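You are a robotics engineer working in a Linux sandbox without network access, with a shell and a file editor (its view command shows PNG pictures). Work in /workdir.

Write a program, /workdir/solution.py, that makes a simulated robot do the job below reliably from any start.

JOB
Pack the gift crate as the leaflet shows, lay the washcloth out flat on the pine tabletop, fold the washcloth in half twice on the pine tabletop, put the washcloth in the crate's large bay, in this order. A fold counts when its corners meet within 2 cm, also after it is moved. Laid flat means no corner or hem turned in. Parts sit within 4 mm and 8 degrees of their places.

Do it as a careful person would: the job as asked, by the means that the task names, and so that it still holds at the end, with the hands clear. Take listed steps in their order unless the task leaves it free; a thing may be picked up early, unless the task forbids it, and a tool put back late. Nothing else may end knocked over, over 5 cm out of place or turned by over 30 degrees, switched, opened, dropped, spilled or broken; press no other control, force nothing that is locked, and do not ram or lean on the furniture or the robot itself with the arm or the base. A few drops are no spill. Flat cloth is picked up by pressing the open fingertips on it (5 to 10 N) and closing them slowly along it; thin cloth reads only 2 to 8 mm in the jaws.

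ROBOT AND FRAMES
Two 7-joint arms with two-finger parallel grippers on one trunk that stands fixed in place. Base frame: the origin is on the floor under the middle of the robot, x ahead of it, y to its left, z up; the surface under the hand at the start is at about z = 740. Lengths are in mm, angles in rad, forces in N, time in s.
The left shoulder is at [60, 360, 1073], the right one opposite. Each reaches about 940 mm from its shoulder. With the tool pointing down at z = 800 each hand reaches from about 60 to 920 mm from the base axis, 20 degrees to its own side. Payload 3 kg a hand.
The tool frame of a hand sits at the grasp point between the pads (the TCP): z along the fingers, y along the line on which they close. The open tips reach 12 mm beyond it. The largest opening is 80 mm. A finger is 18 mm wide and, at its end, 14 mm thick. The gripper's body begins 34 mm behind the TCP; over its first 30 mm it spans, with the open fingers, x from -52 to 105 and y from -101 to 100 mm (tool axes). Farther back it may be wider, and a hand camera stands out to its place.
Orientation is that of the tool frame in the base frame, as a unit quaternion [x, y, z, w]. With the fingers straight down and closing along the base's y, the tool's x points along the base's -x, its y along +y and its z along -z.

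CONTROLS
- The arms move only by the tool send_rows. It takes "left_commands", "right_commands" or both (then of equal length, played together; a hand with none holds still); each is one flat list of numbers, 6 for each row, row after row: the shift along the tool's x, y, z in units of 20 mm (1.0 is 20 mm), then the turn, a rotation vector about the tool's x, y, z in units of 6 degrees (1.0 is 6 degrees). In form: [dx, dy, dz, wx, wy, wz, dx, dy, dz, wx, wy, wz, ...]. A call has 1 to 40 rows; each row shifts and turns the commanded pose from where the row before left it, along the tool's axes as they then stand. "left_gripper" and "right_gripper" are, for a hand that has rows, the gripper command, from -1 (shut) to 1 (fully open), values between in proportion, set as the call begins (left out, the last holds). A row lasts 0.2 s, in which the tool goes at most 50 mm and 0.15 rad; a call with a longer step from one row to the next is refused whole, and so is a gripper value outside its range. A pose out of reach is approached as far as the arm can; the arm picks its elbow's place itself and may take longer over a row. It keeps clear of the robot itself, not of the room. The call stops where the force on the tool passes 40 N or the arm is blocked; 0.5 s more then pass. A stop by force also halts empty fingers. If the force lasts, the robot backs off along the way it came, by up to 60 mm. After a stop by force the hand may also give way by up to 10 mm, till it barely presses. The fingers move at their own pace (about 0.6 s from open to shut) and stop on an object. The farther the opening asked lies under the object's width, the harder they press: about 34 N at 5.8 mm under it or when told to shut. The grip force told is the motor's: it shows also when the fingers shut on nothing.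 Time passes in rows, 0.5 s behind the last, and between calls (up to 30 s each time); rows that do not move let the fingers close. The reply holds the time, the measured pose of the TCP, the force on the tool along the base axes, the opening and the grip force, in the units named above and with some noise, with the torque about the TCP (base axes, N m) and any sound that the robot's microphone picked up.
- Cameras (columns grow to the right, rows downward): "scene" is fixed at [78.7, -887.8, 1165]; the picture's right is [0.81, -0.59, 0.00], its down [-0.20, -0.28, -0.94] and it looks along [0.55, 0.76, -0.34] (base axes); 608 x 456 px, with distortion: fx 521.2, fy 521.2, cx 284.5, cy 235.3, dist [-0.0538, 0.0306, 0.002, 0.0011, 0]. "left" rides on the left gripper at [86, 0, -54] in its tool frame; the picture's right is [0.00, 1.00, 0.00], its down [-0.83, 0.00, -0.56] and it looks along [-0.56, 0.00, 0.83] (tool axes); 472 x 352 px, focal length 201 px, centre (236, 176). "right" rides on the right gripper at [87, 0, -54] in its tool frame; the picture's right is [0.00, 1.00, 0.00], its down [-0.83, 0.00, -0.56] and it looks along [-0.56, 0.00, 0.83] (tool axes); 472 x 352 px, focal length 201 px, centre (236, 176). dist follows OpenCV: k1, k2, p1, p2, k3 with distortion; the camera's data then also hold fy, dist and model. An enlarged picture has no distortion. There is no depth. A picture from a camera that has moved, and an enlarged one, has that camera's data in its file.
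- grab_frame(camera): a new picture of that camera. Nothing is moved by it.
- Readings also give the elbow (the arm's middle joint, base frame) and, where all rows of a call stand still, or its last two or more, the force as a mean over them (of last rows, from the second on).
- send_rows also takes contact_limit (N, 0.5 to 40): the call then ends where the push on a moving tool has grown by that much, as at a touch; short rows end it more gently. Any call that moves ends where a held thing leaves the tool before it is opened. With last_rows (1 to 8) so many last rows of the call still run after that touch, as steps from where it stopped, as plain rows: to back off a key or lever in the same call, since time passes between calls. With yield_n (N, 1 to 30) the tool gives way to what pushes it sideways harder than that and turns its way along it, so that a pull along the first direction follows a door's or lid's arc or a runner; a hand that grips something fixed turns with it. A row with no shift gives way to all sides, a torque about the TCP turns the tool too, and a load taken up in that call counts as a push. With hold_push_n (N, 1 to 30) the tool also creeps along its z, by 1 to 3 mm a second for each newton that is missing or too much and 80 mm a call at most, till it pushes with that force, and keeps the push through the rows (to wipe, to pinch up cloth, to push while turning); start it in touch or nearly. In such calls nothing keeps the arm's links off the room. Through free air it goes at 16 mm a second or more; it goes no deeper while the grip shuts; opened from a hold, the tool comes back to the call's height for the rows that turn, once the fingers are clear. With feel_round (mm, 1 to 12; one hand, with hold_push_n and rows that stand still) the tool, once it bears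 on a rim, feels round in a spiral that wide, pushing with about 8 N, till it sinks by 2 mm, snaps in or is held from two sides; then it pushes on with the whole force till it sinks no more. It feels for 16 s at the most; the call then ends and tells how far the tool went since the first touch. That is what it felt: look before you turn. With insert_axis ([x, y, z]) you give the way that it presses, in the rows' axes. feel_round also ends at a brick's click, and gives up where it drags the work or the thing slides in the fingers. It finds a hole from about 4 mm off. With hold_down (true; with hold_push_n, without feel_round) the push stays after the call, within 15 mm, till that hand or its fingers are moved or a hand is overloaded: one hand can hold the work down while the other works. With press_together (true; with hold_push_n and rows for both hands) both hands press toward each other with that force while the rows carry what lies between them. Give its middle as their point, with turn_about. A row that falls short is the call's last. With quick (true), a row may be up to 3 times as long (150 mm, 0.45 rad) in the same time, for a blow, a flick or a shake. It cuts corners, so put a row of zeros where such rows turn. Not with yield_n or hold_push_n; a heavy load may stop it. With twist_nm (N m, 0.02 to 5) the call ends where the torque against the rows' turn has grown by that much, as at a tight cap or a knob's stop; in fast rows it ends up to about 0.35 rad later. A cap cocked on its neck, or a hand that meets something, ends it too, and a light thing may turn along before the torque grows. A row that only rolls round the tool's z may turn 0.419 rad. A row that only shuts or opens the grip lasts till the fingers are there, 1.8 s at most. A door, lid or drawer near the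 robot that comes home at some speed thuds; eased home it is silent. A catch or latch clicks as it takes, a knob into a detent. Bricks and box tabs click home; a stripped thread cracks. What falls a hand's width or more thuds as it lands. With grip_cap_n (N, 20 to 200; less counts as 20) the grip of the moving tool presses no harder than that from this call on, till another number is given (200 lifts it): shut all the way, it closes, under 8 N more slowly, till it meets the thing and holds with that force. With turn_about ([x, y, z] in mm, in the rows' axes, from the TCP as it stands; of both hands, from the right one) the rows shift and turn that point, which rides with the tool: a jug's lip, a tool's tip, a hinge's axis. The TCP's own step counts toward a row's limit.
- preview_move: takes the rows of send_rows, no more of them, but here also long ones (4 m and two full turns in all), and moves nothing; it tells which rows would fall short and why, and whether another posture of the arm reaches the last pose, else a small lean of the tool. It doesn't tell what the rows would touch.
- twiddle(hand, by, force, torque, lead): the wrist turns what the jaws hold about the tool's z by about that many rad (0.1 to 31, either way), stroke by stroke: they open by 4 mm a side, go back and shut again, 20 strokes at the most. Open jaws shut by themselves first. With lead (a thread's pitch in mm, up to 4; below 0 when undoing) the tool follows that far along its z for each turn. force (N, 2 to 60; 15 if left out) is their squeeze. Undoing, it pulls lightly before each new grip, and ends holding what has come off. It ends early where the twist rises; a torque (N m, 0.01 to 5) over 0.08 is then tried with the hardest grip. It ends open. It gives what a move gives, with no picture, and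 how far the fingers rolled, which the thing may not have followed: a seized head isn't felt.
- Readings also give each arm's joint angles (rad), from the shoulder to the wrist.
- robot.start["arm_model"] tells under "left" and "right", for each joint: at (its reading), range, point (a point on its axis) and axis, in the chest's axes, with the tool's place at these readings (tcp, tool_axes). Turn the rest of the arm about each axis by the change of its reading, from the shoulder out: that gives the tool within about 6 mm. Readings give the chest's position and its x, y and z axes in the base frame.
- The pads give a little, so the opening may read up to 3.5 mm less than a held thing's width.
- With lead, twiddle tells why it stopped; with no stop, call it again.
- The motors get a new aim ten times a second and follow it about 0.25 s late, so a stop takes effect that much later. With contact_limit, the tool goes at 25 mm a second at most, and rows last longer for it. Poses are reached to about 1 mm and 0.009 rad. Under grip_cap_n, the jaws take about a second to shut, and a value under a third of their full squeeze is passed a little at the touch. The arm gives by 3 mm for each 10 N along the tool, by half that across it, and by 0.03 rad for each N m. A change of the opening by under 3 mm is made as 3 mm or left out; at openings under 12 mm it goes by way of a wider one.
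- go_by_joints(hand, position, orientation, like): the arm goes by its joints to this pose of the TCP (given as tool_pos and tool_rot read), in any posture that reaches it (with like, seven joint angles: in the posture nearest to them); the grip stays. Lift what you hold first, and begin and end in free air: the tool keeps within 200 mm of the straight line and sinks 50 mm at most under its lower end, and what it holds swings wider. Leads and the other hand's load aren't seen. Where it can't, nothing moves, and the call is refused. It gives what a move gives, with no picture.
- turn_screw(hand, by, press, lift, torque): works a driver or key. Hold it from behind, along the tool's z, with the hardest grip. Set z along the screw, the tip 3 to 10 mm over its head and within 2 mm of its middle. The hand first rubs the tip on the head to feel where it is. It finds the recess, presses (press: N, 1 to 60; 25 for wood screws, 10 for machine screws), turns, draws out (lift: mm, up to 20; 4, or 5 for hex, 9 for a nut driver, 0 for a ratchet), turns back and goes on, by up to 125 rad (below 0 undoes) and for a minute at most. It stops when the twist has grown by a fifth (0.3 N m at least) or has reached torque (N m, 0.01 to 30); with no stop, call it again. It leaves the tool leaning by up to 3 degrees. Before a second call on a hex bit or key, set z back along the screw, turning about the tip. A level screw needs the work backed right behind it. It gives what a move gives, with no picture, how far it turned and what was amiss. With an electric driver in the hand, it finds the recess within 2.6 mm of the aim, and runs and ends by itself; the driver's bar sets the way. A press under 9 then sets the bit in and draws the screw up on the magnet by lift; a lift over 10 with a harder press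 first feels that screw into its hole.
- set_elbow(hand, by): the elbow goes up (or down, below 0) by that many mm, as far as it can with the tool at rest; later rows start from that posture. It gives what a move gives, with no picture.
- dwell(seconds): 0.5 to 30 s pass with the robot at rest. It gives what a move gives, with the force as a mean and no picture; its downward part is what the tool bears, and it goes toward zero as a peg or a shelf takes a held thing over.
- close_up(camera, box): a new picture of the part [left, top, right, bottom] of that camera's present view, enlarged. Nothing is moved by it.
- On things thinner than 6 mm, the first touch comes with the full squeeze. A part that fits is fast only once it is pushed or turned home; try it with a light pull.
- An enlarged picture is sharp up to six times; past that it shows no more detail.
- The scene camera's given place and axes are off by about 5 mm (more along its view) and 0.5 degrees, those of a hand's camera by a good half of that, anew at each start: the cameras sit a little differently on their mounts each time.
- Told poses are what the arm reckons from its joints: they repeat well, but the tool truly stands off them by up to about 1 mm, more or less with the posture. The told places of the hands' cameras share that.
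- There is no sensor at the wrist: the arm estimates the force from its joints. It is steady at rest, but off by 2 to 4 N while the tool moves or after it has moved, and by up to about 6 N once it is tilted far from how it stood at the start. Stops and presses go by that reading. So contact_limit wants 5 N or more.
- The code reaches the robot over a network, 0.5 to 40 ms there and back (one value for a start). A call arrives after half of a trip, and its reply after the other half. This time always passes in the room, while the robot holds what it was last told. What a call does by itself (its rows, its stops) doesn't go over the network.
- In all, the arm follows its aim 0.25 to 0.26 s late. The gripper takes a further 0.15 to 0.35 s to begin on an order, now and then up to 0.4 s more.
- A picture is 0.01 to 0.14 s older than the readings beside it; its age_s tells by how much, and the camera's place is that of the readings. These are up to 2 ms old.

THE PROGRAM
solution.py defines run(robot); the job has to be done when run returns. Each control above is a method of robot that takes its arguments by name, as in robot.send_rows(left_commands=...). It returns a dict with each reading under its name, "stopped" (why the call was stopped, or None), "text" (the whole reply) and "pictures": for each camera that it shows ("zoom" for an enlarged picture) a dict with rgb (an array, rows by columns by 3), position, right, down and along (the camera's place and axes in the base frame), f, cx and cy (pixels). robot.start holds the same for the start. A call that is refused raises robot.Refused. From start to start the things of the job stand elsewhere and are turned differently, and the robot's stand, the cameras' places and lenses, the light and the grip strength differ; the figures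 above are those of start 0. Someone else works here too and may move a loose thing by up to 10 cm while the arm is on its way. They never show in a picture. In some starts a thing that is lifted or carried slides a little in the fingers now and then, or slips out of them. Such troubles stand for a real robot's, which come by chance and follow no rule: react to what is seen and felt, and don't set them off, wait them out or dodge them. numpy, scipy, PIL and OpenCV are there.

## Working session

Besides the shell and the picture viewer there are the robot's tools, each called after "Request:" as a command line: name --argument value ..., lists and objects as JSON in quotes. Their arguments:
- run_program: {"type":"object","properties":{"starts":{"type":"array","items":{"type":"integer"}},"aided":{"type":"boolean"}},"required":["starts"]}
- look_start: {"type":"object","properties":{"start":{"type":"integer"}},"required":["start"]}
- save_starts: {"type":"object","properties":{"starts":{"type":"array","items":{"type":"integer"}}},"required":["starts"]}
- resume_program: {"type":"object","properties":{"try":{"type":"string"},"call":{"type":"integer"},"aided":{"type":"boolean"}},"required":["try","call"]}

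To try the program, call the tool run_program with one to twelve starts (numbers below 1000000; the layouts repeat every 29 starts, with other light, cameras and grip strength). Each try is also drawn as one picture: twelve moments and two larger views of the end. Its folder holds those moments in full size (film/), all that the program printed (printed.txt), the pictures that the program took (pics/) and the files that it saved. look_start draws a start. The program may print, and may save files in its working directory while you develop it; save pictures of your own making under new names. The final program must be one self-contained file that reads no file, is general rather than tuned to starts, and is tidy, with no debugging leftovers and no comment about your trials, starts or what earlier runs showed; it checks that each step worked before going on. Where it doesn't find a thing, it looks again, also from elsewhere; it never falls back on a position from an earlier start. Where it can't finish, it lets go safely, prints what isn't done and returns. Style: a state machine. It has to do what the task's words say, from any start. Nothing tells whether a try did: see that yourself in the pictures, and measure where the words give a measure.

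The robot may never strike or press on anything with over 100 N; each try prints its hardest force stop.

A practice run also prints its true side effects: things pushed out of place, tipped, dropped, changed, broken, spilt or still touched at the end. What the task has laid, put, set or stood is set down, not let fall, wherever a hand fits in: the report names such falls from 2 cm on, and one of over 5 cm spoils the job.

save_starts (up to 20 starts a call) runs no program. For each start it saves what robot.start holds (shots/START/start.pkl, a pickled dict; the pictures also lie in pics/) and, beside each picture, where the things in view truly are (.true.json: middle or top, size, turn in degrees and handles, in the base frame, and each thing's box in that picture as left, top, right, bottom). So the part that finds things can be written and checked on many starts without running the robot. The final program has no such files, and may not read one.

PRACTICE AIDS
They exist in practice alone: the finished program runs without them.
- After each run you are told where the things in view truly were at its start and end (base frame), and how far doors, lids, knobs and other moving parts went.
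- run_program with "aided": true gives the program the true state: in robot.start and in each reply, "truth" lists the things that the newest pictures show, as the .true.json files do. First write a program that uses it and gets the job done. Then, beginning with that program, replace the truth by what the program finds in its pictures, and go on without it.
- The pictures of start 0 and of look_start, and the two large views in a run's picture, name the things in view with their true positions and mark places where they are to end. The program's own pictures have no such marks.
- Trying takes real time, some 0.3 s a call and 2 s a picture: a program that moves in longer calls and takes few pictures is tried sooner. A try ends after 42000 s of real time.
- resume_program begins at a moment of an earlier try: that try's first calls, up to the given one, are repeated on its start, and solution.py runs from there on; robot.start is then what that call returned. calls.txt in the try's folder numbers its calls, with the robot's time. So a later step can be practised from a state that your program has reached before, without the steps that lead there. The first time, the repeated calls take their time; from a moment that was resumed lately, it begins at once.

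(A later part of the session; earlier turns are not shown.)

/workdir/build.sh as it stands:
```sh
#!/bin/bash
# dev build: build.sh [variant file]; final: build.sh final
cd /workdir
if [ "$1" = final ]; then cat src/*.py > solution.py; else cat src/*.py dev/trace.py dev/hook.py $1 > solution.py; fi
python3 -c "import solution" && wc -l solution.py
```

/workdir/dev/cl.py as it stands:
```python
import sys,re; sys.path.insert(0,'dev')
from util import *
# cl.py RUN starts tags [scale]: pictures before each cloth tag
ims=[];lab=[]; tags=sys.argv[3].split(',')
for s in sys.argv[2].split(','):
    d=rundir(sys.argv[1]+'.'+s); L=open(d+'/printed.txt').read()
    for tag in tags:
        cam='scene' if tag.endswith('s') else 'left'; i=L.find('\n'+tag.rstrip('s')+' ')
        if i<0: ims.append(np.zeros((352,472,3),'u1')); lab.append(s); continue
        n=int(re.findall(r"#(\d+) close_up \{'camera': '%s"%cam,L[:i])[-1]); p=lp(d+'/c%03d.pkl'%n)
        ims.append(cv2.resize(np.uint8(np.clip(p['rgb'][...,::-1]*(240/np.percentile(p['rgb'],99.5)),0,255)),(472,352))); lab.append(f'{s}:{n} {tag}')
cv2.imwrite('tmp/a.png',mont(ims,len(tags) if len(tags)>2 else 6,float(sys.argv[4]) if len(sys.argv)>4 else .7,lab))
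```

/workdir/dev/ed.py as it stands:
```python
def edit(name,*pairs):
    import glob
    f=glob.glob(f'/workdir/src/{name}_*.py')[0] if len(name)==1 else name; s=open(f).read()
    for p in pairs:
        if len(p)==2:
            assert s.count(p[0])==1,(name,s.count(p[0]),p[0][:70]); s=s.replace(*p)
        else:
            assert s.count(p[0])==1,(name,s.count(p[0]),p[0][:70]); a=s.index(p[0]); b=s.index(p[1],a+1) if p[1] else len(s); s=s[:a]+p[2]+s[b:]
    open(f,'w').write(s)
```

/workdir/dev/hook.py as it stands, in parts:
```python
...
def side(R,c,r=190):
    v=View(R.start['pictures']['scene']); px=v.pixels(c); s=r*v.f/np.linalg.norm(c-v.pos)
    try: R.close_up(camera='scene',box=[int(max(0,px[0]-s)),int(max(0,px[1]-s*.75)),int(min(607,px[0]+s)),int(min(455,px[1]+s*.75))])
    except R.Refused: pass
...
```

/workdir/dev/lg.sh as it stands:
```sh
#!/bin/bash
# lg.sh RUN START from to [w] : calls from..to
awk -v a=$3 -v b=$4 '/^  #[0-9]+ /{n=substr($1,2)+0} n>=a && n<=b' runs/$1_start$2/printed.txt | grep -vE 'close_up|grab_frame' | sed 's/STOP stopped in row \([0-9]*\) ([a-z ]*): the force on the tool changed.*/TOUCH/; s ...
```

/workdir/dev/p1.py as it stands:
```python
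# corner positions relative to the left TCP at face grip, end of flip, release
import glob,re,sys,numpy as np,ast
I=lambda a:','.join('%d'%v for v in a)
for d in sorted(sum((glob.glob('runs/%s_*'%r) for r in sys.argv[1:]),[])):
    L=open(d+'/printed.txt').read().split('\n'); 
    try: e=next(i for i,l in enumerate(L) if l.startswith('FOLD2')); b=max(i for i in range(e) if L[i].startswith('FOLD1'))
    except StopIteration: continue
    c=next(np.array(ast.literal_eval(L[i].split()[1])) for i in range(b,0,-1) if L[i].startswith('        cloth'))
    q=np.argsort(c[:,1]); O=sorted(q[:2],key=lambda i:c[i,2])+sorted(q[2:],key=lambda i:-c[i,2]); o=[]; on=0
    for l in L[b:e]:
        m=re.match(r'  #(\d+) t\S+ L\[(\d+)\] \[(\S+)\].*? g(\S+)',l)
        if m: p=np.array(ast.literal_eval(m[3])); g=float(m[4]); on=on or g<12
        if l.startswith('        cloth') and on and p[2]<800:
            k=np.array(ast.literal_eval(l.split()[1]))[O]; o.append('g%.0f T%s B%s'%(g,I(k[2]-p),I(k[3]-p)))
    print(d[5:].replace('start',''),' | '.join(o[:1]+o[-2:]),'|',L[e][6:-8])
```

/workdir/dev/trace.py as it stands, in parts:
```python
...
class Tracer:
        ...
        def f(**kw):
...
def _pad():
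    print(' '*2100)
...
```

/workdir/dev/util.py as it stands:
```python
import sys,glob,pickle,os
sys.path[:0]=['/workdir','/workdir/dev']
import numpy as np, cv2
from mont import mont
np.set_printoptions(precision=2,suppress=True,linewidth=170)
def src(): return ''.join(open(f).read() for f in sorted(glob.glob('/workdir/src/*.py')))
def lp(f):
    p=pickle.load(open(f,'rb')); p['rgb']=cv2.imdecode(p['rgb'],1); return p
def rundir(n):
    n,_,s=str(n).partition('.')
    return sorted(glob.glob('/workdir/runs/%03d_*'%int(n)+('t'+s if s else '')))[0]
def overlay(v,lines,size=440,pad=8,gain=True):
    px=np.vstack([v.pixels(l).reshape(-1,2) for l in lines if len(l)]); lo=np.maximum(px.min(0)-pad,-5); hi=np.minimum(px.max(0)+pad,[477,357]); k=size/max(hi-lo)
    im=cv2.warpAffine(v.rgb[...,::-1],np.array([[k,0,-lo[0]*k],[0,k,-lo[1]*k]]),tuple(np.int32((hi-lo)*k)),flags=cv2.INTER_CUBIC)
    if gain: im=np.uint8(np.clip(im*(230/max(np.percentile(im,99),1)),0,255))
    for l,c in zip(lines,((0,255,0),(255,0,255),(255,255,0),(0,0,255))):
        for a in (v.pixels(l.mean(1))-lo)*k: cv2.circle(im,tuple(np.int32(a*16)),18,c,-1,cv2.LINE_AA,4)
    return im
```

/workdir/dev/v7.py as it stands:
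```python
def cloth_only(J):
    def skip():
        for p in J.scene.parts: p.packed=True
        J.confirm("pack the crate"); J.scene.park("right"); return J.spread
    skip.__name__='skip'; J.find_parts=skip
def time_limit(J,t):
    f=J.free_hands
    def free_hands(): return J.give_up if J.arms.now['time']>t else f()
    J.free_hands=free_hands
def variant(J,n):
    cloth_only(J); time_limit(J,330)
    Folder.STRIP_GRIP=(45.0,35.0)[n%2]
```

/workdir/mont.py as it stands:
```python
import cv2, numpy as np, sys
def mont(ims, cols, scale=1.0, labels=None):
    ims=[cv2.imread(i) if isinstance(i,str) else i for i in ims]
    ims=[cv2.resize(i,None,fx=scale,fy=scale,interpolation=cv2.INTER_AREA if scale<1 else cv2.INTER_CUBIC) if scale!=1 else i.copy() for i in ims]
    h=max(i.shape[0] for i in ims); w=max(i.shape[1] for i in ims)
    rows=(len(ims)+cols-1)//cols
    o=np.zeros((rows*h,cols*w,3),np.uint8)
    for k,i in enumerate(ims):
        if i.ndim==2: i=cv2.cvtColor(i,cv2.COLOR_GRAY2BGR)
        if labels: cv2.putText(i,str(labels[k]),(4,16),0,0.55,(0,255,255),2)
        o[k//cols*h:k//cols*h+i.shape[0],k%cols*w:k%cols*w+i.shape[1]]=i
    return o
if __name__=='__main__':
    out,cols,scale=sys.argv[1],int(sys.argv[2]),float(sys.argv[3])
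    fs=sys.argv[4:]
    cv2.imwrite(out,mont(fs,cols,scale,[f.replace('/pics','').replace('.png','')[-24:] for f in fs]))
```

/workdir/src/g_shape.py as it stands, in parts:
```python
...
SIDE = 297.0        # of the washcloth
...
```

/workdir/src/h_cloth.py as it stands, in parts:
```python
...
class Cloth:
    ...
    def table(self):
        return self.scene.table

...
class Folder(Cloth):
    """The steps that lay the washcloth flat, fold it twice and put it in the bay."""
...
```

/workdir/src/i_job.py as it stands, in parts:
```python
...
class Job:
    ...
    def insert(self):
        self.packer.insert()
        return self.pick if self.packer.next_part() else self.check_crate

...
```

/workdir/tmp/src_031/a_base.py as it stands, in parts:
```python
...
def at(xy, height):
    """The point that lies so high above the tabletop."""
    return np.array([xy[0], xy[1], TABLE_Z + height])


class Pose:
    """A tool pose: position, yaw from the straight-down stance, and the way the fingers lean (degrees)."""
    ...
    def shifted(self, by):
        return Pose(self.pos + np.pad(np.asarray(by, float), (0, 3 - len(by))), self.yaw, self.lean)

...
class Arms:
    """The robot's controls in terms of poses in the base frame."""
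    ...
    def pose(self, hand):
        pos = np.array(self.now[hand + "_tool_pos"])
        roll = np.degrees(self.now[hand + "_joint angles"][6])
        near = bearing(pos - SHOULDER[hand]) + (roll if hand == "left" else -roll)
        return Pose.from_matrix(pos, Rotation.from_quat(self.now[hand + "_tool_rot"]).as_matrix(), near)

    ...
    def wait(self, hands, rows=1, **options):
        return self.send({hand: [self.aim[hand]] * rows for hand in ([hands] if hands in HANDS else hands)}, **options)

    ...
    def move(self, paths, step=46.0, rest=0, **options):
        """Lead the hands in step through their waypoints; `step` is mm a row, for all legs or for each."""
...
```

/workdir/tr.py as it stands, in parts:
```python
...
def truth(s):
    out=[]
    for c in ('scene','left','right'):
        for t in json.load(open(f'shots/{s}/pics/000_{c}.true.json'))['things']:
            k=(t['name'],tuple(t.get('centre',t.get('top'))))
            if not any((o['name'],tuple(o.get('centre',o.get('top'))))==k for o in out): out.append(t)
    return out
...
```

```bash
cd /workdir; cat > dev/s1.sh <<'E'
#!/bin/bash
for d in runs/$1_*; do echo "${d#*start}: $(grep -E '^(FLAT|FOLD2|TWIST|BAY|[a-z_]+: )' $d/printed.txt | sed 's/ top [0-9.]*//; s/: it did not work.*/!/; s/a move with the washcloth//; s/; the commanded.*//' | tr '\n' '|' | cut -c1-${2:-300})"; done
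E
chmod +x dev/s1.sh; dev/s1.sh 033; python3 dev/p1.py 033 | cut -c1-100; grep -n -B3 '~ lip balm' runs/033_start304/printed.txt | cut -c1-170 | tail -24
```

```text
286: FLAT 0.99 12.0|FOLD2 [[4,-1,5],[5,-6,11],[8,4,17]] max 10|TWIST [[1,4,4],[5,8,12],[-7,14,18]] max 16|BAY [[1,2,6],[12,-9,10],[-2,-5,17]] max 16|
287: FLAT 1.0 8.0|FOLD2 [[2,-1,6],[3,-4,11],[2,0,17]] max 5|TWIST [[0,3,5],[3,7,10],[-3,9,21]] max 9|BAY [[4,0,6],[9,-5,10],[-2,-4,17]] max 11|
288: FLAT 0.99 8.0|FOLD2 [[11,-3,5],[12,-8,10],[7,3,17]] max 14|fold_twice!|FLAT 0.73 22.0|spread!|
289: FLAT 0.99 11.0|FOLD2 [[3,-1,6],[-2,0,11],[-4,-2,18]] max 7|TWIST [[2,4,4],[1,16,20],[3,21,30]] max 21|BAY [[11,23,9],[5,-102,212],[-4,-117,176]] max 141|stow!|FLAT 0.79 24.0|spread!|
290: FLAT 0.89 11.0|spread!|FLAT 1.0 9.0|FOLD2 [[5,-1,5],[7,-4,11],[9,7,17]] max 11|TWIST [[1,5,4],[3,10,14],[-9,14,19]] max 17|BAY [[-1,3,6],[6,-2,11],[-6,-2,17]] max 12|
291: FLAT 1.0 9.0|FOLD2 [[9,-3,5],[7,-7,11],[-2,-2,18]] max 11|TWIST [[1,9,2],[4,10,7],[0,3,19]] max 11|BAY [[3,2,5],[10,-4,10],[0,-13,17]] max 15|
292: FLAT 1.0 11.0|FOLD2 [[2,-2,5],[4,-1,11],[6,1,16]] max 6|TWIST [[1,2,5],[-1,8,11],[-4,12,15]] max 13|BAY [[3,2,5],[8,-6,10],[-1,-3,16]] max 10|
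293: FLAT 1.0 9.0|FOLD2 [[6,-2,5],[7,-6,11],[6,1,18]] max 9|TWIST [[1,6,3],[4,9,9],[-4,11,20]] max 12|BAY [[1,4,5],[8,-6,10],[-4,-5,17]] max 12|
304: FLAT 1.0 8.0|FOLD2 [[2,-1,5],[4,-5,11],[7,-1,17]] max 7|TWIST [[1,4,5],[4,10,9],[-3,14,16]] max 14|BAY [[3,2,5],[9,-1,10],[-1,0,17]] max 10|
305: FLAT 0.99 14.0|FOLD2 [[4,-1,5],[6,-3,11],[5,0,19]] max 7|TWIST [[1,4,5],[3,9,11],[-3,11,21]] max 11|BAY [[2,2,6],[7,-5,10],[-2,-4,17]] max 9|
308: FLAT 0.99 8.0|FOLD2 [[6,-1,5],[6,-9,11],[7,4,17]] max 13|TWIST [[1,6,4],[8,8,9],[-6,11,15]] max 14|BAY [[0,3,5],[9,-1,10],[-3,-2,17]] max 12|
309: FLAT 1.0 9.0|FOLD2 [[6,-2,5],[3,-14,10],[0,-5,17]] max 14|fold_twice!|FLAT 0.63 23.0|spread!|
033_286 g5 T41,8,8 B40,9,-2 | g5 T40,-13,0 B40,1,13 | g30 T41,-20,-12 B45,-10,-9 | [[4,-1,5],[5,-6,1
033_287 g5 T34,4,4 B33,10,-7 | g5 T31,-10,-2 B30,3,17 | g30 T33,-17,-4 B32,-14,1 | [[2,-1,6],[3,-4,1
033_288 g6 T43,7,10 B38,9,3 | g6 T41,-16,-1 B37,-7,4 | g30 T43,-19,-8 B37,-9,-3 | [[11,-3,5],[12,-8,
033_289 g5 T32,2,3 B29,8,-11 | g5 T29,-9,-6 B27,7,16 | g30 T29,-13,-10 B27,-14,0 | [[3,-1,6],[-2,0,1
033_290 g5 T44,5,5 B41,7,0 | g5 T41,-12,-3 B41,-10,7 | g30 T43,-20,-13 B47,-10,-11 | [[5,-1,5],[7,-4
033_291 g5 T30,6,9 B23,8,-1 | g5 T27,-13,-1 B22,-5,11 | g30 T29,-18,-6 B20,-12,3 | [[9,-3,5],[7,-7,1
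033_292 g5 T44,4,7 B45,8,2 | g5 T40,-12,-9 B44,-8,8 | g30 T43,-17,-13 B45,-16,-7 | [[2,-2,5],[4,-1,1
033_293 g5 T33,7,4 B29,10,-11 | g5 T31,-11,-2 B23,7,18 | g30 T32,-18,-3 B31,-13,2 | [[6,-2,5],[7,-6,
033_304 g5 T44,5,8 B45,8,2 | g5 T40,-14,-5 B43,-9,7 | g30 T41,-19,-12 B44,-15,-5 | [[2,-1,5],[4,-5,1
033_305 g6 T34,8,4 B30,9,-10 | g6 T33,-9,0 B27,5,18 | g30 T33,-16,-4 B32,-13,2 | [[4,-1,5],[6,-3,11]
033_308 g5 T41,7,10 B37,7,-5 | g5 T40,-16,0 B37,-2,10 | g30 T40,-23,-13 B40,-12,-9 | [[6,-1,5],[6,-9
033_309 g6 T33,10,5 B30,12,-7 | g6 T30,-14,1 B26,4,21 | g30 T31,-23,-6 B28,-16,0 | [[6,-2,5],[3,-14,
192-        cloth [[708,-122,925],[711,-122,934],[706,-139,955],[704,-120,919]] 0.14 955.0 
193-  #129 t261.8 L[17] [653.7,17.1,796.7] y0.1 l[0.0,-44.8] F[-0.2,1.7,0.2] g9.8 
194-        ~ crate divider [693, -186, 771] y0 t1
195:        ~ lip balm [530, -193, 750] y-100 t90
```

```bash
cd /workdir && python3 dev/cl.py 033 288,309,289,291,286 FOLD2,FOLD2s,BAY 0.7; for d in runs/033_*; do echo "${d#*start} $(grep -m1 -B3 '^FOLD2' $d/printed.txt | grep SHAPE)"; done; n=$(grep -m1 -B1 '^FOLD2' runs/033_start289/printed.txt | grep -o '#[0-9]*' | tr -d '#'); dev/lg.sh 033 289 $n $((n+22)) 140
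```

```text
286 SHAPE 0.25 [150. 154. 142. 147.] [11.  5.  4.  3.]
287 SHAPE 0.24 [145. 153. 146. 139.] [1. 8. 4. 5.]
288 SHAPE 0.23 [158. 160. 149. 115.] [ 4.  3. 14. 11.]
289 SHAPE 0.22 [150. 145. 142. 129.] [ 3.  6.  3. 13.]
290 SHAPE 0.25 [152. 150. 146. 148.] [7. 4. 3. 3.]
291 SHAPE 0.25 [147. 148. 150. 143.] [1. 5. 3. 8.]
292 SHAPE 0.25 [151. 149. 143. 151.] [9. 6. 3. 2.]
293 SHAPE 0.25 [148. 151. 148. 147.] [4. 4. 6. 2.]
304 SHAPE 0.25 [149. 150. 143. 150.] [7. 5. 3. 1.]
305 SHAPE 0.25 [145. 148. 152. 146.] [1. 3. 6. 1.]
308 SHAPE 0.25 [151. 154. 149. 146.] [12.  2.  6.  4.]
309 SHAPE 0.24 [151. 165. 149. 126.] [ 1. 10. 11.  9.]
FOLD2 [[3,-1,6],[-2,0,11],[-4,-2,18]] max 7 top 60.0
 #120 t241.0 L[15] [573.0,221.9,808.5] y-92.3 l[0.0,0.2] F[-1.7,0.0,0.3] g68.0 
 #121 t242.9 L[2] [573.6,223.3,776.6] y-92.3 l[0.2,0.1] F[-0.9,0.3,3.1] g68.0 15
 cloth [[643,148,749],[639,149,754],[637,148,763],[641,149,743]] 0.24 799.0 
 #122 t245.1 L[8] [573.7,223.2,770.2] y-92.1 l[0.7,0.1] F[-1.6,1.1,7.2] g68.0 hold_push_n=11
 cloth [[644,148,749],[639,149,755],[637,150,767],[641,149,743]] 0.24 796.0 
 #123 t248.0 L[12] [584.6,378.0,769.6] y-0.2 l[-0.3,0.5] F[-0.4,-2.7,10.5] g67.5 hold_push_n=11
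 cloth [[664,436,744],[662,434,754],[661,434,762],[663,433,739]] 0.25 797.0 
 #124 t250.3 L[8] [728.1,456.7,923.1] y0.1 l[-14.6,-0.5] F[-2.4,0.0,-0.2] g79.5 
 cloth [[663,439,740],[661,438,752],[662,436,759],[661,435,736]] 0.24 800.0 
 corner [664.7 439.7]
 #126 t252.8 L[7] [590.7,365.1,808.1] y-0.1 l[0.2,-0.2] F[-0.8,1.4,0.5] g67.5 
 #127 t254.6 L[2] [591.0,364.9,776.7] y0.3 l[-0.3,0.2] F[-2.4,0.6,4.1] g67.5 15
 cloth [[663,439,741],[661,437,752],[661,435,763],[661,436,736]] 0.24 798.0 
 #128 t256.8 L[8] [591.2,365.4,771.3] y0.5 l[-0.1,0.6] F[-3.4,0.2,7.6] g67.5 hold_push_n=11
 cloth [[663,440,741],[661,437,751],[661,436,766],[662,437,736]] 0.25 797.0 
 #129 t257.5 L[1] [592.0,378.4,771.1] y-0.1 l[0.1,-0.0] F[-0.9,-2.1,10.2] g67.2 hold_push_n=11
 cloth [[664,449,732],[663,448,746],[661,450,763],[663,446,728]] 0.24 796.0 
 #130 t259.7 L[8] [734.1,454.6,924.0] y-0.2 l[-14.4,-0.2] F[-1.6,0.2,-0.3] g80.0 
 cloth [[659,440,713],[658,452,729],[660,457,739],[657,436,709]] 0.23 798.0 
 corner [662.3 460.4]
TWIST [[2,4,4],[1,16,20],[3,21,30]] max 21 top 58.0
 #132 t263.5 L[16] [602.4,449.1,747.5] y0.2 l[0.3,-90.3] F[-4.2,-1.6,-1.6] g80.0 
 cloth [[659,434,710],[658,450,725],[660,456,734],[657,429,707]] 0.23 798.0 
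 #133 t264.5 L[2] [602.4,439.1,748.1] y-0.2 l[0.1,-90.0] F[-4.3,-2.0,-1.3] g80.0 9
 cloth [[659,429,709],[658,450,723],[659,456,732],[656,423,706]] 0.23 798.0 
 #134 t266.8 L[1] [602.6,441.7,748.4] y0.2 l[-0.0,-89.7] F[-5.5,0.1,-1.0] g17.5 grip_cap_n=200
 cloth [[648,437,719],[660,461,732],[661,467,748],[650,425,706]] 0.23 798.0 
HOLD [17.5]
 #135 t274.6 L[36] [652.5,-190.9,937.8] y-0.2 l[0.3,-45.4] F[-3.3,-0.9,-0.8] g16.0 
 cloth [[694,-168,916],[709,-165,935],[710,-170,948],[687,-179,881]] 0.15 962.0 
 #136 t278.5 L[17] [655.5,-32.3,798.1] y-0.0 l[-0.1,-44.8] F[-3.1,-0.4,-0.4] g16.0 
 cloth [[696,-9,776],[712,-7,795],[714,-11,808],[693,-26,749]] 0.21 823.0 
 #137 t279.7 L[1] [655.6,-32.3,798.1] y-0.0 l[-0.1,-44.7] F[-3.3,-1.1,-0.5] g30.2 
 cloth [[696,-5,773],[712,-4,792],[713,-8,803],[697,-23,749]] 0.22 819.0 
 #138 t282.8 L[12] [655.9,2.7,927.8] y-0.1 l[-14.0,0.0] F[-1.4,-1.3,-0.9] g30.0 
 cloth [[694,36,931],[709,18,945],[707,8,951],[647,142,760]] 0.15 952.0 
 #139 t284.4 L[5] [711.5,-74.2,1000.0] y-0.1 l[-2.5,-7.6] F[-1.1,0.1,0.8] g79.8 
 cloth [[803,49,805],[752,-43,1012],[736,-55,987],[765,53,799]] 0.19 1012.0 
 crate [706. -73.1 -0.5 0. ] 0.16
INBAY 0.31 [165. 181. 164. 182.] [25. 6. 1. 13.] False
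```

View /workdir/tmp/a.png

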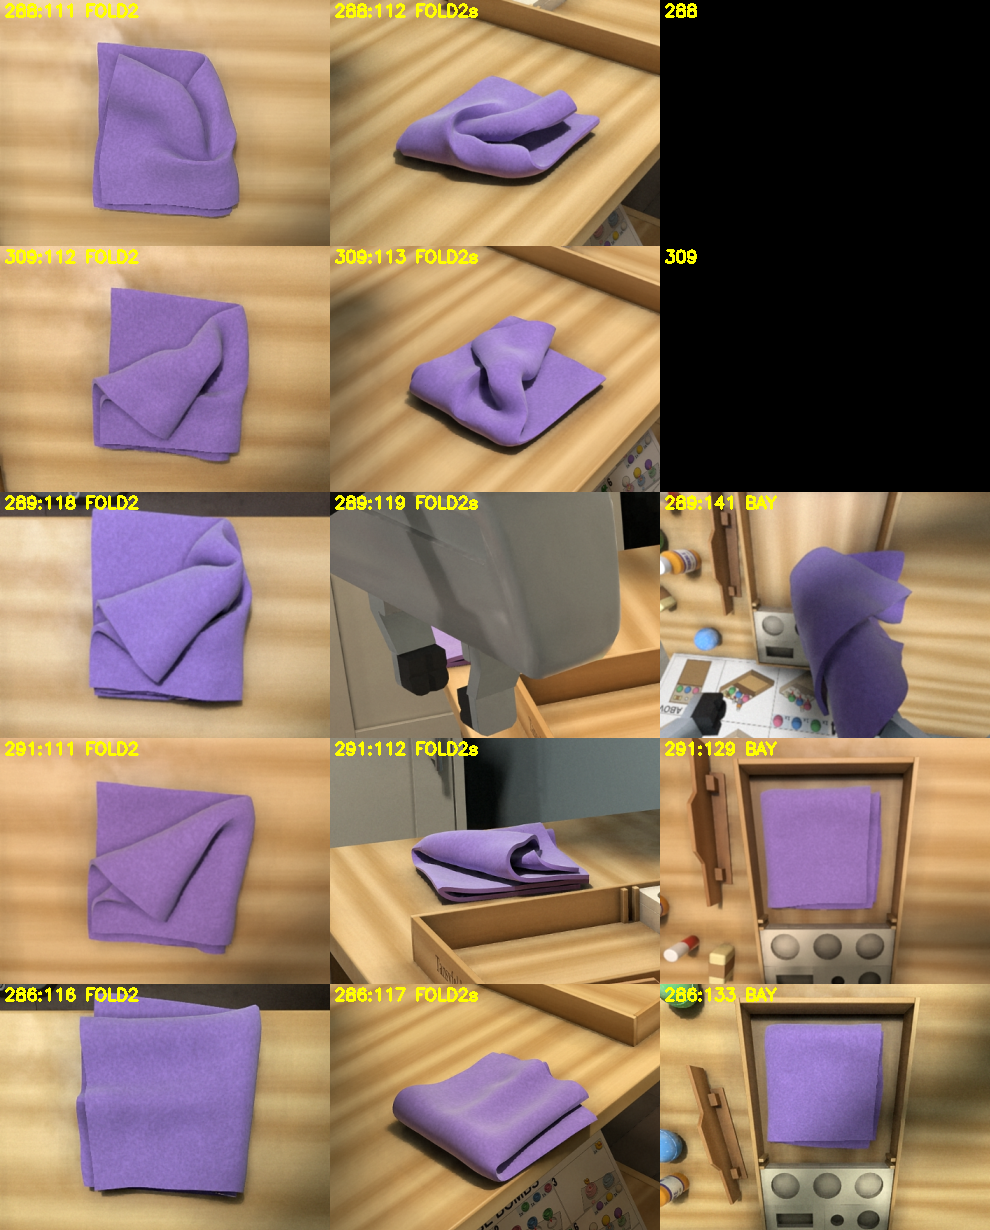

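```bash
cd /workdir; python3 - <<'E'
import sys; sys.path.insert(0,'dev')
from ed import edit
edit('h',
("    STRIP_GRIP, PACKET_GRIP = 45.0, 60.0            # from the open corner to the grip on the faces\n","    GRIP_FROM_CORNER = 60.0\n"),
("# beyond the table's left edge, for that grip","# beyond the table's left edge, for a grip on the faces"),
("self.STRIP_GRIP\n","self.GRIP_FROM_CORNER\n"),("corner[0] - self.PACKET_GRIP\n","corner[0] - self.GRIP_FROM_CORNER\n"),("half - self.PACKET_GRIP","half - self.GRIP_FROM_CORNER"),
("self.table.near + 160, 565.0","self.table.near + 170, 565.0"))
E
sed -i '/STRIP_GRIP/d' dev/v7.py; sed -n 106,112p runs/032_start275/calls.txt | cut -c1-160
cat > dev/x11.py <<'E'
def run(robot):
    R=Tracer(robot); A=Arms(R); x,ry=596.3,209.5
    def log(tag,pic=True):
        if pic: side(R,A.pose('left').pos+(0,20,-30),130)
        c=np.array(R.truth['washcloth']['own_corners']); p=A.pose('left').pos
        print('AT',tag,'T',np.int32(c[1]-p).tolist(),'B',np.int32(c[2]-p).tolist(),'| rel RB',np.int32(c[[0,1,2]]-c[3]).tolist())
    F=Folder.FLIP; shares=np.interp([a for a,_,_ in F],(-122,122),(1,0))
    path=[Pose(at((x+18.4*s,ry+SIDE/2+a),h),0,(0,l)) for s,(a,h,l) in zip(shares,F)]
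    for legs in ([0,1],[2],[3],[4,5],[6],[7],[8],[9],[10]):
        A.move({'left':[path[k] for k in legs]},step=20); log(F[legs[-1]])
    A.wait('left',gap=30); p=A.pose('left'); A.move({'left':[p.shifted((0,-25,12)),Pose(p.pos+(0,-25,130))]},step=[10,40]); log('end',False)
E
./build.sh dev/x11.py
```

```text
106 198.9 s close_up
107 202.7 s send_rows
108 203.7 s send_rows
109 205.2 s send_rows
110 213.7 s send_rows
111 214.4 s send_rows
112 220.0 s send_rows
2406 solution.py
```

Request:
resume_program --try "032_start275" --call 109 --aided true

```text
start 275: the program crashed; ended at 207 s after 1 calls; force stops 0; side effects: face cloth is still touched; picture: runs/034_start275/film.png
truly, at the start (base frame, mm): crate divider middle [693.0, -186.0, 771.0], turned 0.0 degrees; bubble bath bottle middle [715.0, -275.0, 782.0], turned 66.0 degrees; lip balm middle [571.0, -158.0, 769.0], turned 84.0 degrees; guest soap middle [849.0, -341.0, 760.0], turned 101.0 degrees; gift ball middle [638.0, -289.0, 765.0], turned -86.0 degrees; gift ball middle [827.0, -250.0, 765.0], turned 129.0 degrees; gift ball middle [559.0, -256.0, 765.0], turned -77.0 degrees; washcloth middle [726.0, 301.0, 759.0], its own corners [[738.0, 394.0, 743.0], [663.0, 314.0, 743.0], [757.0, 129.0, 743.0], [836.0, 338.0, 744.0]], 38% lying open; pine tabletop top [798.0, 40.0, 740.0], turned -90.0 degrees; crate's large bay top [642.0, -25.0, 745.0], turned -90.0 degrees; divider rest middle [693.0, -186.0, 749.0], turned -90.0 degrees; pine gift crate middle [706.0, -25.0, 760.0], turned -90.0 degrees
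truly, at the end (base frame, mm): crate divider middle [693.0, -186.0, 771.0], turned 0.0 degrees; bubble bath bottle middle [715.0, -275.0, 782.0], turned 66.0 degrees; lip balm middle [571.0, -158.0, 769.0], turned 84.0 degrees; guest soap middle [849.0, -341.0, 760.0], turned 101.0 degrees; gift ball middle [638.0, -289.0, 765.0], turned -86.0 degrees; gift ball middle [827.0, -250.0, 765.0], turned 129.0 degrees; gift ball middle [559.0, -256.0, 765.0], turned -77.0 degrees; washcloth middle [593.0, 346.0, 767.0], its own corners [[668.0, 211.0, 749.0], [653.0, 457.0, 835.0], [642.0, 472.0, 826.0], [666.0, 211.0, 743.0]], 44% lying open; pine tabletop top [798.0, 40.0, 740.0], turned -90.0 degrees; crate's large bay top [642.0, -25.0, 745.0], turned -90.0 degrees
truly, parts that move: light switch rocker turns from -7 (shut) to 7 (open) degrees: 7 at the start, 7 to 7 on the way, 7 at the end
  #1 t207.2 L[7] [598.9,438.6,832.2] y-0.1 l[0.1,-50.4] F[2.4,2.1,-0.7] g5.2 
        cloth [[668,211,749],[653,458,835],[641,472,826],[666,211,743]] 0.44 853.0 
Traceback (most recent call last):
  File "solution.py", line 2405, in run
    A.move({'left':[path[k] for k in legs]},step=20); log(F[legs[-1]])
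                                                      ~~~^^^^^^^^^^^^^
  File "solution.py", line 2399, in log
    if pic: side(R,A.pose('left').pos+(0,20,-30),130)
            ~~~~^^^^^^^^^^^^^^^^^^^^^^^^^^^^^^^^^^^^^
  File "solution.py", line 2361, in side
    v=View(R.start['pictures']['scene']); px=v.pixels(c); s=r*v.f/np.linalg.norm(c-v.pos)
           ~~~~~~~~~~~~~~~~~~~^^^^^^^^^
KeyError: 'scene'
```

```bash
cd /workdir && sed -i "s/^    def log(tag,pic=True):/    R.start=dict(R.start,pictures=R.grab_frame(camera='scene')['pictures'])\n    def log(tag,pic=True):/" dev/x11.py && ./build.sh dev/x11.py
```

```text
2407 solution.py
```

Request:
resume_program --try "032_start275" --call 109 --aided true

```text
start 275: the program ran to its end; ended at 222 s after 21 calls; force stops 0; side effects: none; picture: runs/035_start275/film.png
truly, at the start (base frame, mm): crate divider middle [693.0, -186.0, 771.0], turned 0.0 degrees; bubble bath bottle middle [715.0, -275.0, 782.0], turned 66.0 degrees; lip balm middle [571.0, -158.0, 769.0], turned 84.0 degrees; guest soap middle [849.0, -341.0, 760.0], turned 101.0 degrees; gift ball middle [638.0, -289.0, 765.0], turned -86.0 degrees; gift ball middle [827.0, -250.0, 765.0], turned 129.0 degrees; gift ball middle [559.0, -256.0, 765.0], turned -77.0 degrees; washcloth middle [726.0, 301.0, 759.0], its own corners [[738.0, 394.0, 743.0], [663.0, 314.0, 743.0], [757.0, 129.0, 743.0], [836.0, 338.0, 744.0]], 38% lying open; pine tabletop top [798.0, 40.0, 740.0], turned -90.0 degrees; crate's large bay top [642.0, -25.0, 745.0], turned -90.0 degrees; divider rest middle [693.0, -186.0, 749.0], turned -90.0 degrees; pine gift crate middle [706.0, -25.0, 760.0], turned -90.0 degrees
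truly, at the end (base frame, mm): crate divider middle [693.0, -186.0, 771.0], turned 0.0 degrees; bubble bath bottle middle [715.0, -275.0, 782.0], turned 66.0 degrees; lip balm middle [571.0, -158.0, 769.0], turned 84.0 degrees; guest soap middle [849.0, -341.0, 760.0], turned 101.0 degrees; gift ball middle [638.0, -289.0, 765.0], turned -86.0 degrees; gift ball middle [827.0, -250.0, 765.0], turned 129.0 degrees; gift ball middle [559.0, -256.0, 765.0], turned -77.0 degrees; washcloth middle [599.0, 271.0, 754.0], its own corners [[667.0, 206.0, 748.0], [674.0, 204.0, 753.0], [674.0, 206.0, 759.0], [665.0, 209.0, 743.0]], 26% lying open; crate's large bay top [642.0, -25.0, 745.0], turned -90.0 degrees; pine gift crate middle [706.0, -25.0, 760.0], turned -90.0 degrees; divider rest middle [693.0, -186.0, 749.0], turned -90.0 degrees
5, 190, 25) T [50, -27, -4] B [52, -1, 19] | rel RB [[2, -1, 6], [-7, 75, 183], [-5, 101, 207]]
  #8 t212.0 L[5] [612.0,257.4,962.8] y0.0 l[0.1,38.2] F[-0.8,2.4,0.6] g5.2 
        cloth [[668,208,749],[664,234,956],[663,251,983],[666,211,743]] 0.15 985.0 
  #9 close_up {'camera': 'scene', 'box': [115, 157, 254, 262]}
AT (-100, 223, 38) T [53, -23, -6] B [51, -5, 20] | rel RB [[2, -3, 6], [-1, 23, 213], [-3, 41, 240]]
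  #10 t213.6 L[4] [608.8,308.6,914.6] y0.0 l[0.1,30.1] F[-1.0,2.3,0.2] g5.0 
        cloth [[668,208,749],[662,285,911],[660,307,937],[666,211,743]] 0.23 937.0 
  #11 close_up {'camera': 'scene', 'box': [96, 190, 238, 296]}
AT (-50, 175, 30) T [53, -23, -3] B [51, -1, 22] | rel RB [[2, -3, 6], [-4, 74, 168], [-6, 96, 194]]
  #12 t214.9 L[4] [604.8,368.3,878.3] y-0.3 l[0.1,10.1] F[0.3,-0.5,0.8] g5.0 
        cloth [[668,208,749],[657,343,878],[656,379,900],[666,211,743]] 0.31 900.0 
  #13 close_up {'camera': 'scene', 'box': [73, 220, 218, 328]}
AT (10, 138, 10) T [52, -25, 0] B [51, 9, 21] | rel RB [[2, -3, 6], [-9, 132, 135], [-10, 167, 157]]
  #14 t216.5 L[5] [610.8,282.7,840.2] y-0.2 l[0.1,24.8] F[0.0,0.7,1.2] g5.2 
        cloth [[668,208,749],[659,254,833],[661,289,865],[666,211,743]] 0.27 865.0 
  #15 close_up {'camera': 'scene', 'box': [112, 223, 248, 325]}
AT (-75, 100, 25) T [48, -28, -7] B [50, 5, 23] | rel RB [[2, -3, 6], [-7, 43, 90], [-5, 77, 121]]
  #16 t217.9 L[4] [614.2,236.3,795.0] y0.1 l[0.1,29.7] F[1.1,1.4,1.5] g5.2 
        cloth [[667,208,749],[667,214,784],[664,238,820],[666,210,743]] 0.25 820.0 
        ~ divider rest [693, -186, 749] y-90 t0
  #17 close_up {'camera': 'scene', 'box': [132, 237, 262, 334]}
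AT (-122, 55, 30) T [52, -22, -11] B [49, 0, 25] | rel RB [[1, -2, 6], [1, 4, 41], [-2, 27, 77]]
  #18 t218.9 L[2] [614.7,222.1,774.8] y0.1 l[0.1,29.8] F[-0.1,2.6,1.2] g5.2 
        cloth [[667,207,749],[671,207,770],[664,223,800],[665,209,743]] 0.25 800.0 
  #19 close_up {'camera': 'scene', 'box': [138, 243, 266, 340]}
AT (-136, 35, 30) T [56, -15, -3] B [49, 0, 25] | rel RB [[2, -2, 6], [6, -2, 28], [-1, 13, 57]]
  #20 t220.0 L[1] [614.2,221.3,774.4] y0.0 l[-0.2,30.2] F[0.1,2.6,1.9] g30.2 
        cloth [[667,206,749],[671,203,758],[672,205,768],[665,209,743]] 0.26 783.0 
  #21 t221.9 L[7] [614.6,195.1,904.3] y-0.1 l[0.1,0.2] F[1.6,-0.2,-0.1] g30.2 
        cloth [[667,206,748],[674,204,753],[674,206,759],[665,209,743]] 0.26 777.0 
AT end T [59, 8, -151] B [59, 10, -145] | rel RB [[2, -3, 5], [9, -5, 10], [9, -3, 16]]
```

```bash
cd /workdir && d=$(ls -d runs/*_start275 | tail -1); grep '^AT' $d/printed.txt; cat > dev/p2.py <<'E'
import sys; sys.path.insert(0,'dev')
from util import *
d=sys.argv[1]; fs=sorted(glob.glob(d+'/c*.pkl'))[1:]
ims=[cv2.resize(lp(f)['rgb'][...,::-1],(472,352)) for f in fs]
cv2.imwrite('tmp/a.png',mont(ims,3,.8,[f[-8:] for f in fs]))
E
python3 dev/p2.py $d
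```

```text
AT (80, 92, -50) T [54, 19, 3] B [42, 34, -7] | rel RB [[2, 0, 6], [-13, 247, 92], [-25, 262, 82]]
AT (25, 150, -10) T [57, 0, 11] B [51, 19, 15] | rel RB [[2, -1, 6], [-4, 172, 158], [-10, 192, 162]]
AT (-45, 190, 25) T [50, -27, -4] B [52, -1, 19] | rel RB [[2, -1, 6], [-7, 75, 183], [-5, 101, 207]]
AT (-100, 223, 38) T [53, -23, -6] B [51, -5, 20] | rel RB [[2, -3, 6], [-1, 23, 213], [-3, 41, 240]]
AT (-50, 175, 30) T [53, -23, -3] B [51, -1, 22] | rel RB [[2, -3, 6], [-4, 74, 168], [-6, 96, 194]]
AT (10, 138, 10) T [52, -25, 0] B [51, 9, 21] | rel RB [[2, -3, 6], [-9, 132, 135], [-10, 167, 157]]
AT (-75, 100, 25) T [48, -28, -7] B [50, 5, 23] | rel RB [[2, -3, 6], [-7, 43, 90], [-5, 77, 121]]
AT (-122, 55, 30) T [52, -22, -11] B [49, 0, 25] | rel RB [[1, -2, 6], [1, 4, 41], [-2, 27, 77]]
AT (-136, 35, 30) T [56, -15, -3] B [49, 0, 25] | rel RB [[2, -2, 6], [6, -2, 28], [-1, 13, 57]]
AT end T [59, 8, -151] B [59, 10, -145] | rel RB [[2, -3, 5], [9, -5, 10], [9, -3, 16]]
```

View /workdir/tmp/a.png

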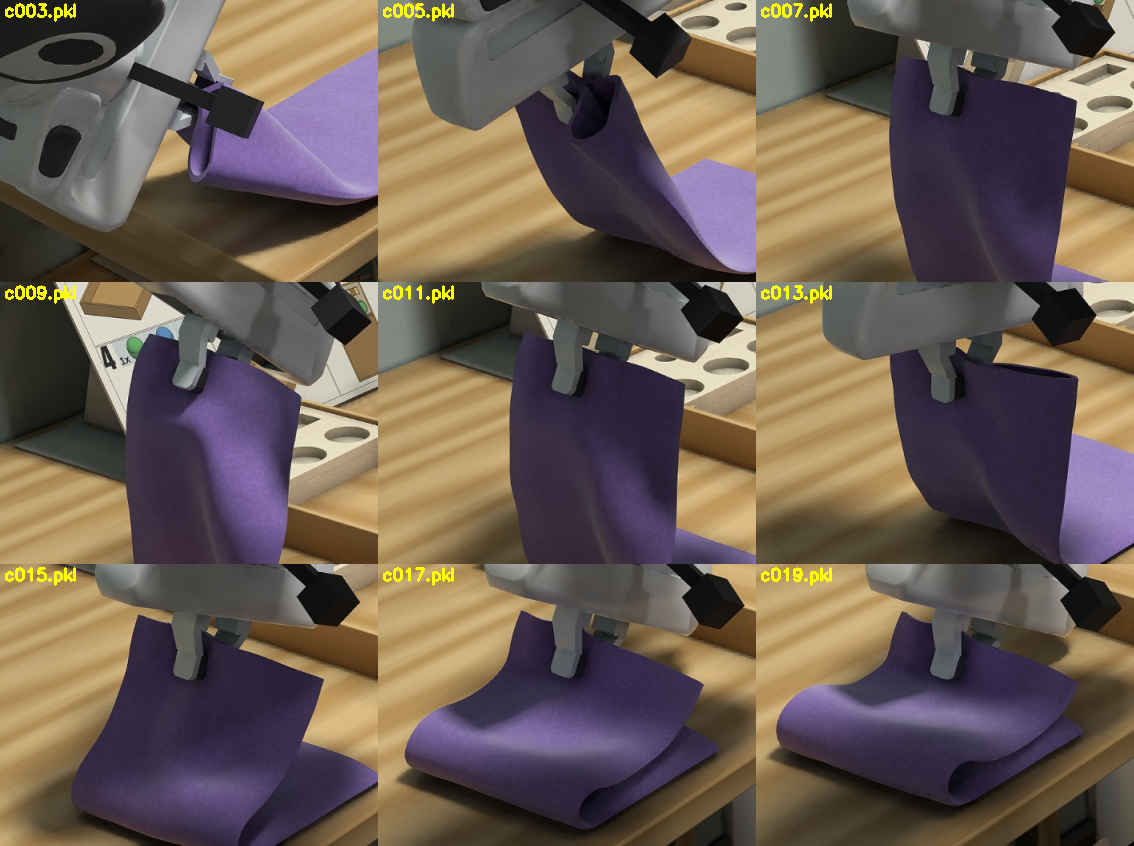

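```bash
cd /workdir && cat > dev/x11.py <<'E'
def run(robot):
    R=Tracer(robot); A=Arms(R); x,ry=596.3,209.5; out=[]
    def log(tag):
        c=np.array(R.truth['washcloth']['own_corners']); p=A.pose('left').pos
        out.append('%s T%s B%s'%(tag,np.int32(c[1]-p).tolist(),np.int32(c[2]-p).tolist())); return c
    F=list(Folder.FLIP); LEGS=[range(10),[10]]; STEP=20; SH=18.4
    #VAR
    shares=np.interp([a for a,_,_ in F],(-122,122),(1,0))
    path=[Pose(at((x+SH*s,ry+SIDE/2+a),h),0,(0,l)) for s,(a,h,l) in zip(shares,F)]
    for legs in LEGS:
        A.move({'left':[path[k] for k in legs]},step=STEP); log(F[legs[-1]])
    A.wait('left',gap=30); p=A.pose('left'); A.move({'left':[p.shifted((0,-25,12)),Pose(p.pos+(0,-25,130))]},step=[10,40]); c=log('end')
    _pad(); print(*out,np.int32(c[[0,1,2]]-c[3]).tolist(),sep='\n')
E
cat > dev/xv.sh <<'E'
#!/bin/bash
cd /workdir; sed "s/#VAR/$2/" dev/$1.py > tmp/xv.py; ./build.sh tmp/xv.py
E
chmod +x dev/xv.sh; dev/xv.sh x11 'LEGS=[range(11)]'
```

```text
2408 solution.py
```

Request:
resume_program --try "032_start275" --call 109 --aided true

```text
start 275: the program ran to its end; ended at 218 s after 4 calls; force stops 0; side effects: none; picture: runs/036_start275/film.png
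truly, at the start (base frame, mm): crate divider middle [693.0, -186.0, 771.0], turned 0.0 degrees; bubble bath bottle middle [715.0, -275.0, 782.0], turned 66.0 degrees; lip balm middle [571.0, -158.0, 769.0], turned 84.0 degrees; guest soap middle [849.0, -341.0, 760.0], turned 101.0 degrees; gift ball middle [638.0, -289.0, 765.0], turned -86.0 degrees; gift ball middle [827.0, -250.0, 765.0], turned 129.0 degrees; gift ball middle [559.0, -256.0, 765.0], turned -77.0 degrees; washcloth middle [726.0, 301.0, 759.0], its own corners [[738.0, 394.0, 743.0], [663.0, 314.0, 743.0], [757.0, 129.0, 743.0], [836.0, 338.0, 744.0]], 38% lying open; pine tabletop top [798.0, 40.0, 740.0], turned -90.0 degrees; crate's large bay top [642.0, -25.0, 745.0], turned -90.0 degrees; divider rest middle [693.0, -186.0, 749.0], turned -90.0 degrees; pine gift crate middle [706.0, -25.0, 760.0], turned -90.0 degrees
truly, at the end (base frame, mm): crate divider middle [693.0, -186.0, 771.0], turned 0.0 degrees; bubble bath bottle middle [715.0, -275.0, 782.0], turned 66.0 degrees; lip balm middle [571.0, -158.0, 769.0], turned 84.0 degrees; guest soap middle [849.0, -341.0, 760.0], turned 101.0 degrees; gift ball middle [638.0, -289.0, 765.0], turned -86.0 degrees; gift ball middle [827.0, -250.0, 765.0], turned 129.0 degrees; gift ball middle [559.0, -256.0, 765.0], turned -77.0 degrees; washcloth middle [599.0, 272.0, 754.0], its own corners [[667.0, 208.0, 748.0], [674.0, 203.0, 753.0], [675.0, 209.0, 759.0], [665.0, 210.0, 743.0]], 26% lying open; crate's large bay top [642.0, -25.0, 745.0], turned -90.0 degrees; pine gift crate middle [706.0, -25.0, 760.0], turned -90.0 degrees; divider rest middle [693.0, -186.0, 749.0], turned -90.0 degrees
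l[0.1,29.9] F[0.6,0.8,0.9] g30.2 
        cloth [[667,208,749],[670,202,759],[672,208,766],[665,210,743]] 0.26 784.0 
  #4 t217.6 L[7] [613.8,197.8,905.9] y-0.2 l[0.3,-0.0] F[1.2,-0.2,-0.3] g30.2 
        cloth [[667,208,748],[674,203,753],[675,209,759],[665,210,743]] 0.26 776.0 
                                                                                                                                                                                                                                                                                                                                                                                                                                                                                                                                                                                                                                                                                                                                                                                                                                                                                                                                                                                                                                                                                                                                                                                                                                                                                                                                                                                                                                                                                                                                                                                                                                                                                                                                                                                                                                                                                                                                                                                                                                                                                                                                                                                    
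(-136, 35, 30) T[54, -17, -7] B[48, 0, 24]
end T[60, 5, -152] B[61, 11, -146]
[[2, -2, 5], [9, -7, 10], [10, -1, 16]]
```

```bash
cd /workdir && dev/xv.sh x11 'LEGS=[range(11)]; F[7:10]=(10,138,5),(-75,100,12),(-122,55,18)'
```

```text
2408 solution.py
```

Request:
resume_program --try "032_start275" --call 109 --aided true

```text
start 275: the program ran to its end; ended at 219 s after 4 calls; force stops 0; side effects: none; picture: runs/037_start275/film.png
truly, at the start (base frame, mm): crate divider middle [693.0, -186.0, 771.0], turned 0.0 degrees; bubble bath bottle middle [715.0, -275.0, 782.0], turned 66.0 degrees; lip balm middle [571.0, -158.0, 769.0], turned 84.0 degrees; guest soap middle [849.0, -341.0, 760.0], turned 101.0 degrees; gift ball middle [638.0, -289.0, 765.0], turned -86.0 degrees; gift ball middle [827.0, -250.0, 765.0], turned 129.0 degrees; gift ball middle [559.0, -256.0, 765.0], turned -77.0 degrees; washcloth middle [726.0, 301.0, 759.0], its own corners [[738.0, 394.0, 743.0], [663.0, 314.0, 743.0], [757.0, 129.0, 743.0], [836.0, 338.0, 744.0]], 38% lying open; pine tabletop top [798.0, 40.0, 740.0], turned -90.0 degrees; crate's large bay top [642.0, -25.0, 745.0], turned -90.0 degrees; divider rest middle [693.0, -186.0, 749.0], turned -90.0 degrees; pine gift crate middle [706.0, -25.0, 760.0], turned -90.0 degrees
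truly, at the end (base frame, mm): crate divider middle [693.0, -186.0, 771.0], turned 0.0 degrees; bubble bath bottle middle [715.0, -275.0, 782.0], turned 66.0 degrees; lip balm middle [571.0, -158.0, 769.0], turned 84.0 degrees; guest soap middle [849.0, -341.0, 760.0], turned 101.0 degrees; gift ball middle [638.0, -289.0, 765.0], turned -86.0 degrees; gift ball middle [827.0, -250.0, 765.0], turned 129.0 degrees; gift ball middle [559.0, -256.0, 765.0], turned -77.0 degrees; washcloth middle [600.0, 271.0, 754.0], its own corners [[667.0, 207.0, 748.0], [674.0, 202.0, 753.0], [675.0, 207.0, 759.0], [665.0, 210.0, 743.0]], 26% lying open; crate's large bay top [642.0, -25.0, 745.0], turned -90.0 degrees; pine gift crate middle [706.0, -25.0, 760.0], turned -90.0 degrees; divider rest middle [693.0, -186.0, 749.0], turned -90.0 degrees
 l[0.1,29.7] F[0.6,-0.1,1.3] g30.2 
        cloth [[667,207,749],[671,202,759],[672,205,765],[665,210,743]] 0.26 785.0 
  #4 t219.1 L[7] [615.1,196.9,905.7] y-0.0 l[0.0,0.1] F[1.5,-0.4,0.9] g30.2 
        cloth [[667,207,748],[674,202,753],[675,207,759],[665,210,743]] 0.26 778.0 
                                                                                                                                                                                                                                                                                                                                                                                                                                                                                                                                                                                                                                                                                                                                                                                                                                                                                                                                                                                                                                                                                                                                                                                                                                                                                                                   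                                                                                                                                                                                                                                                                                                                                                                                                                                                                                                                                                                                                                                                                                                                                                                                                                                                                 
(-136, 35, 30) T[54, -19, -8] B[50, 0, 24]
end T[58, 5, -152] B[59, 10, -146]
[[2, -3, 5], [9, -8, 10], [10, -3, 16]]
```

```bash
cd /workdir && sed -i 's/^    _pad(); print/    print(" "*1900); print/' dev/x11.py && sed -i 's/print(" "\*1900); print(\(.*\))$/print(\1)/' dev/x11.py && dev/xv.sh x11 'F=[(-129,45,30),(-122,55,18),(-75,100,12),(-20,135,0),(10,138,-15),(-75,100,12),(-122,55,18),(-136,35,30)]; LEGS=[[k] for k in range(8)]'
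```

```text
2408 solution.py
```

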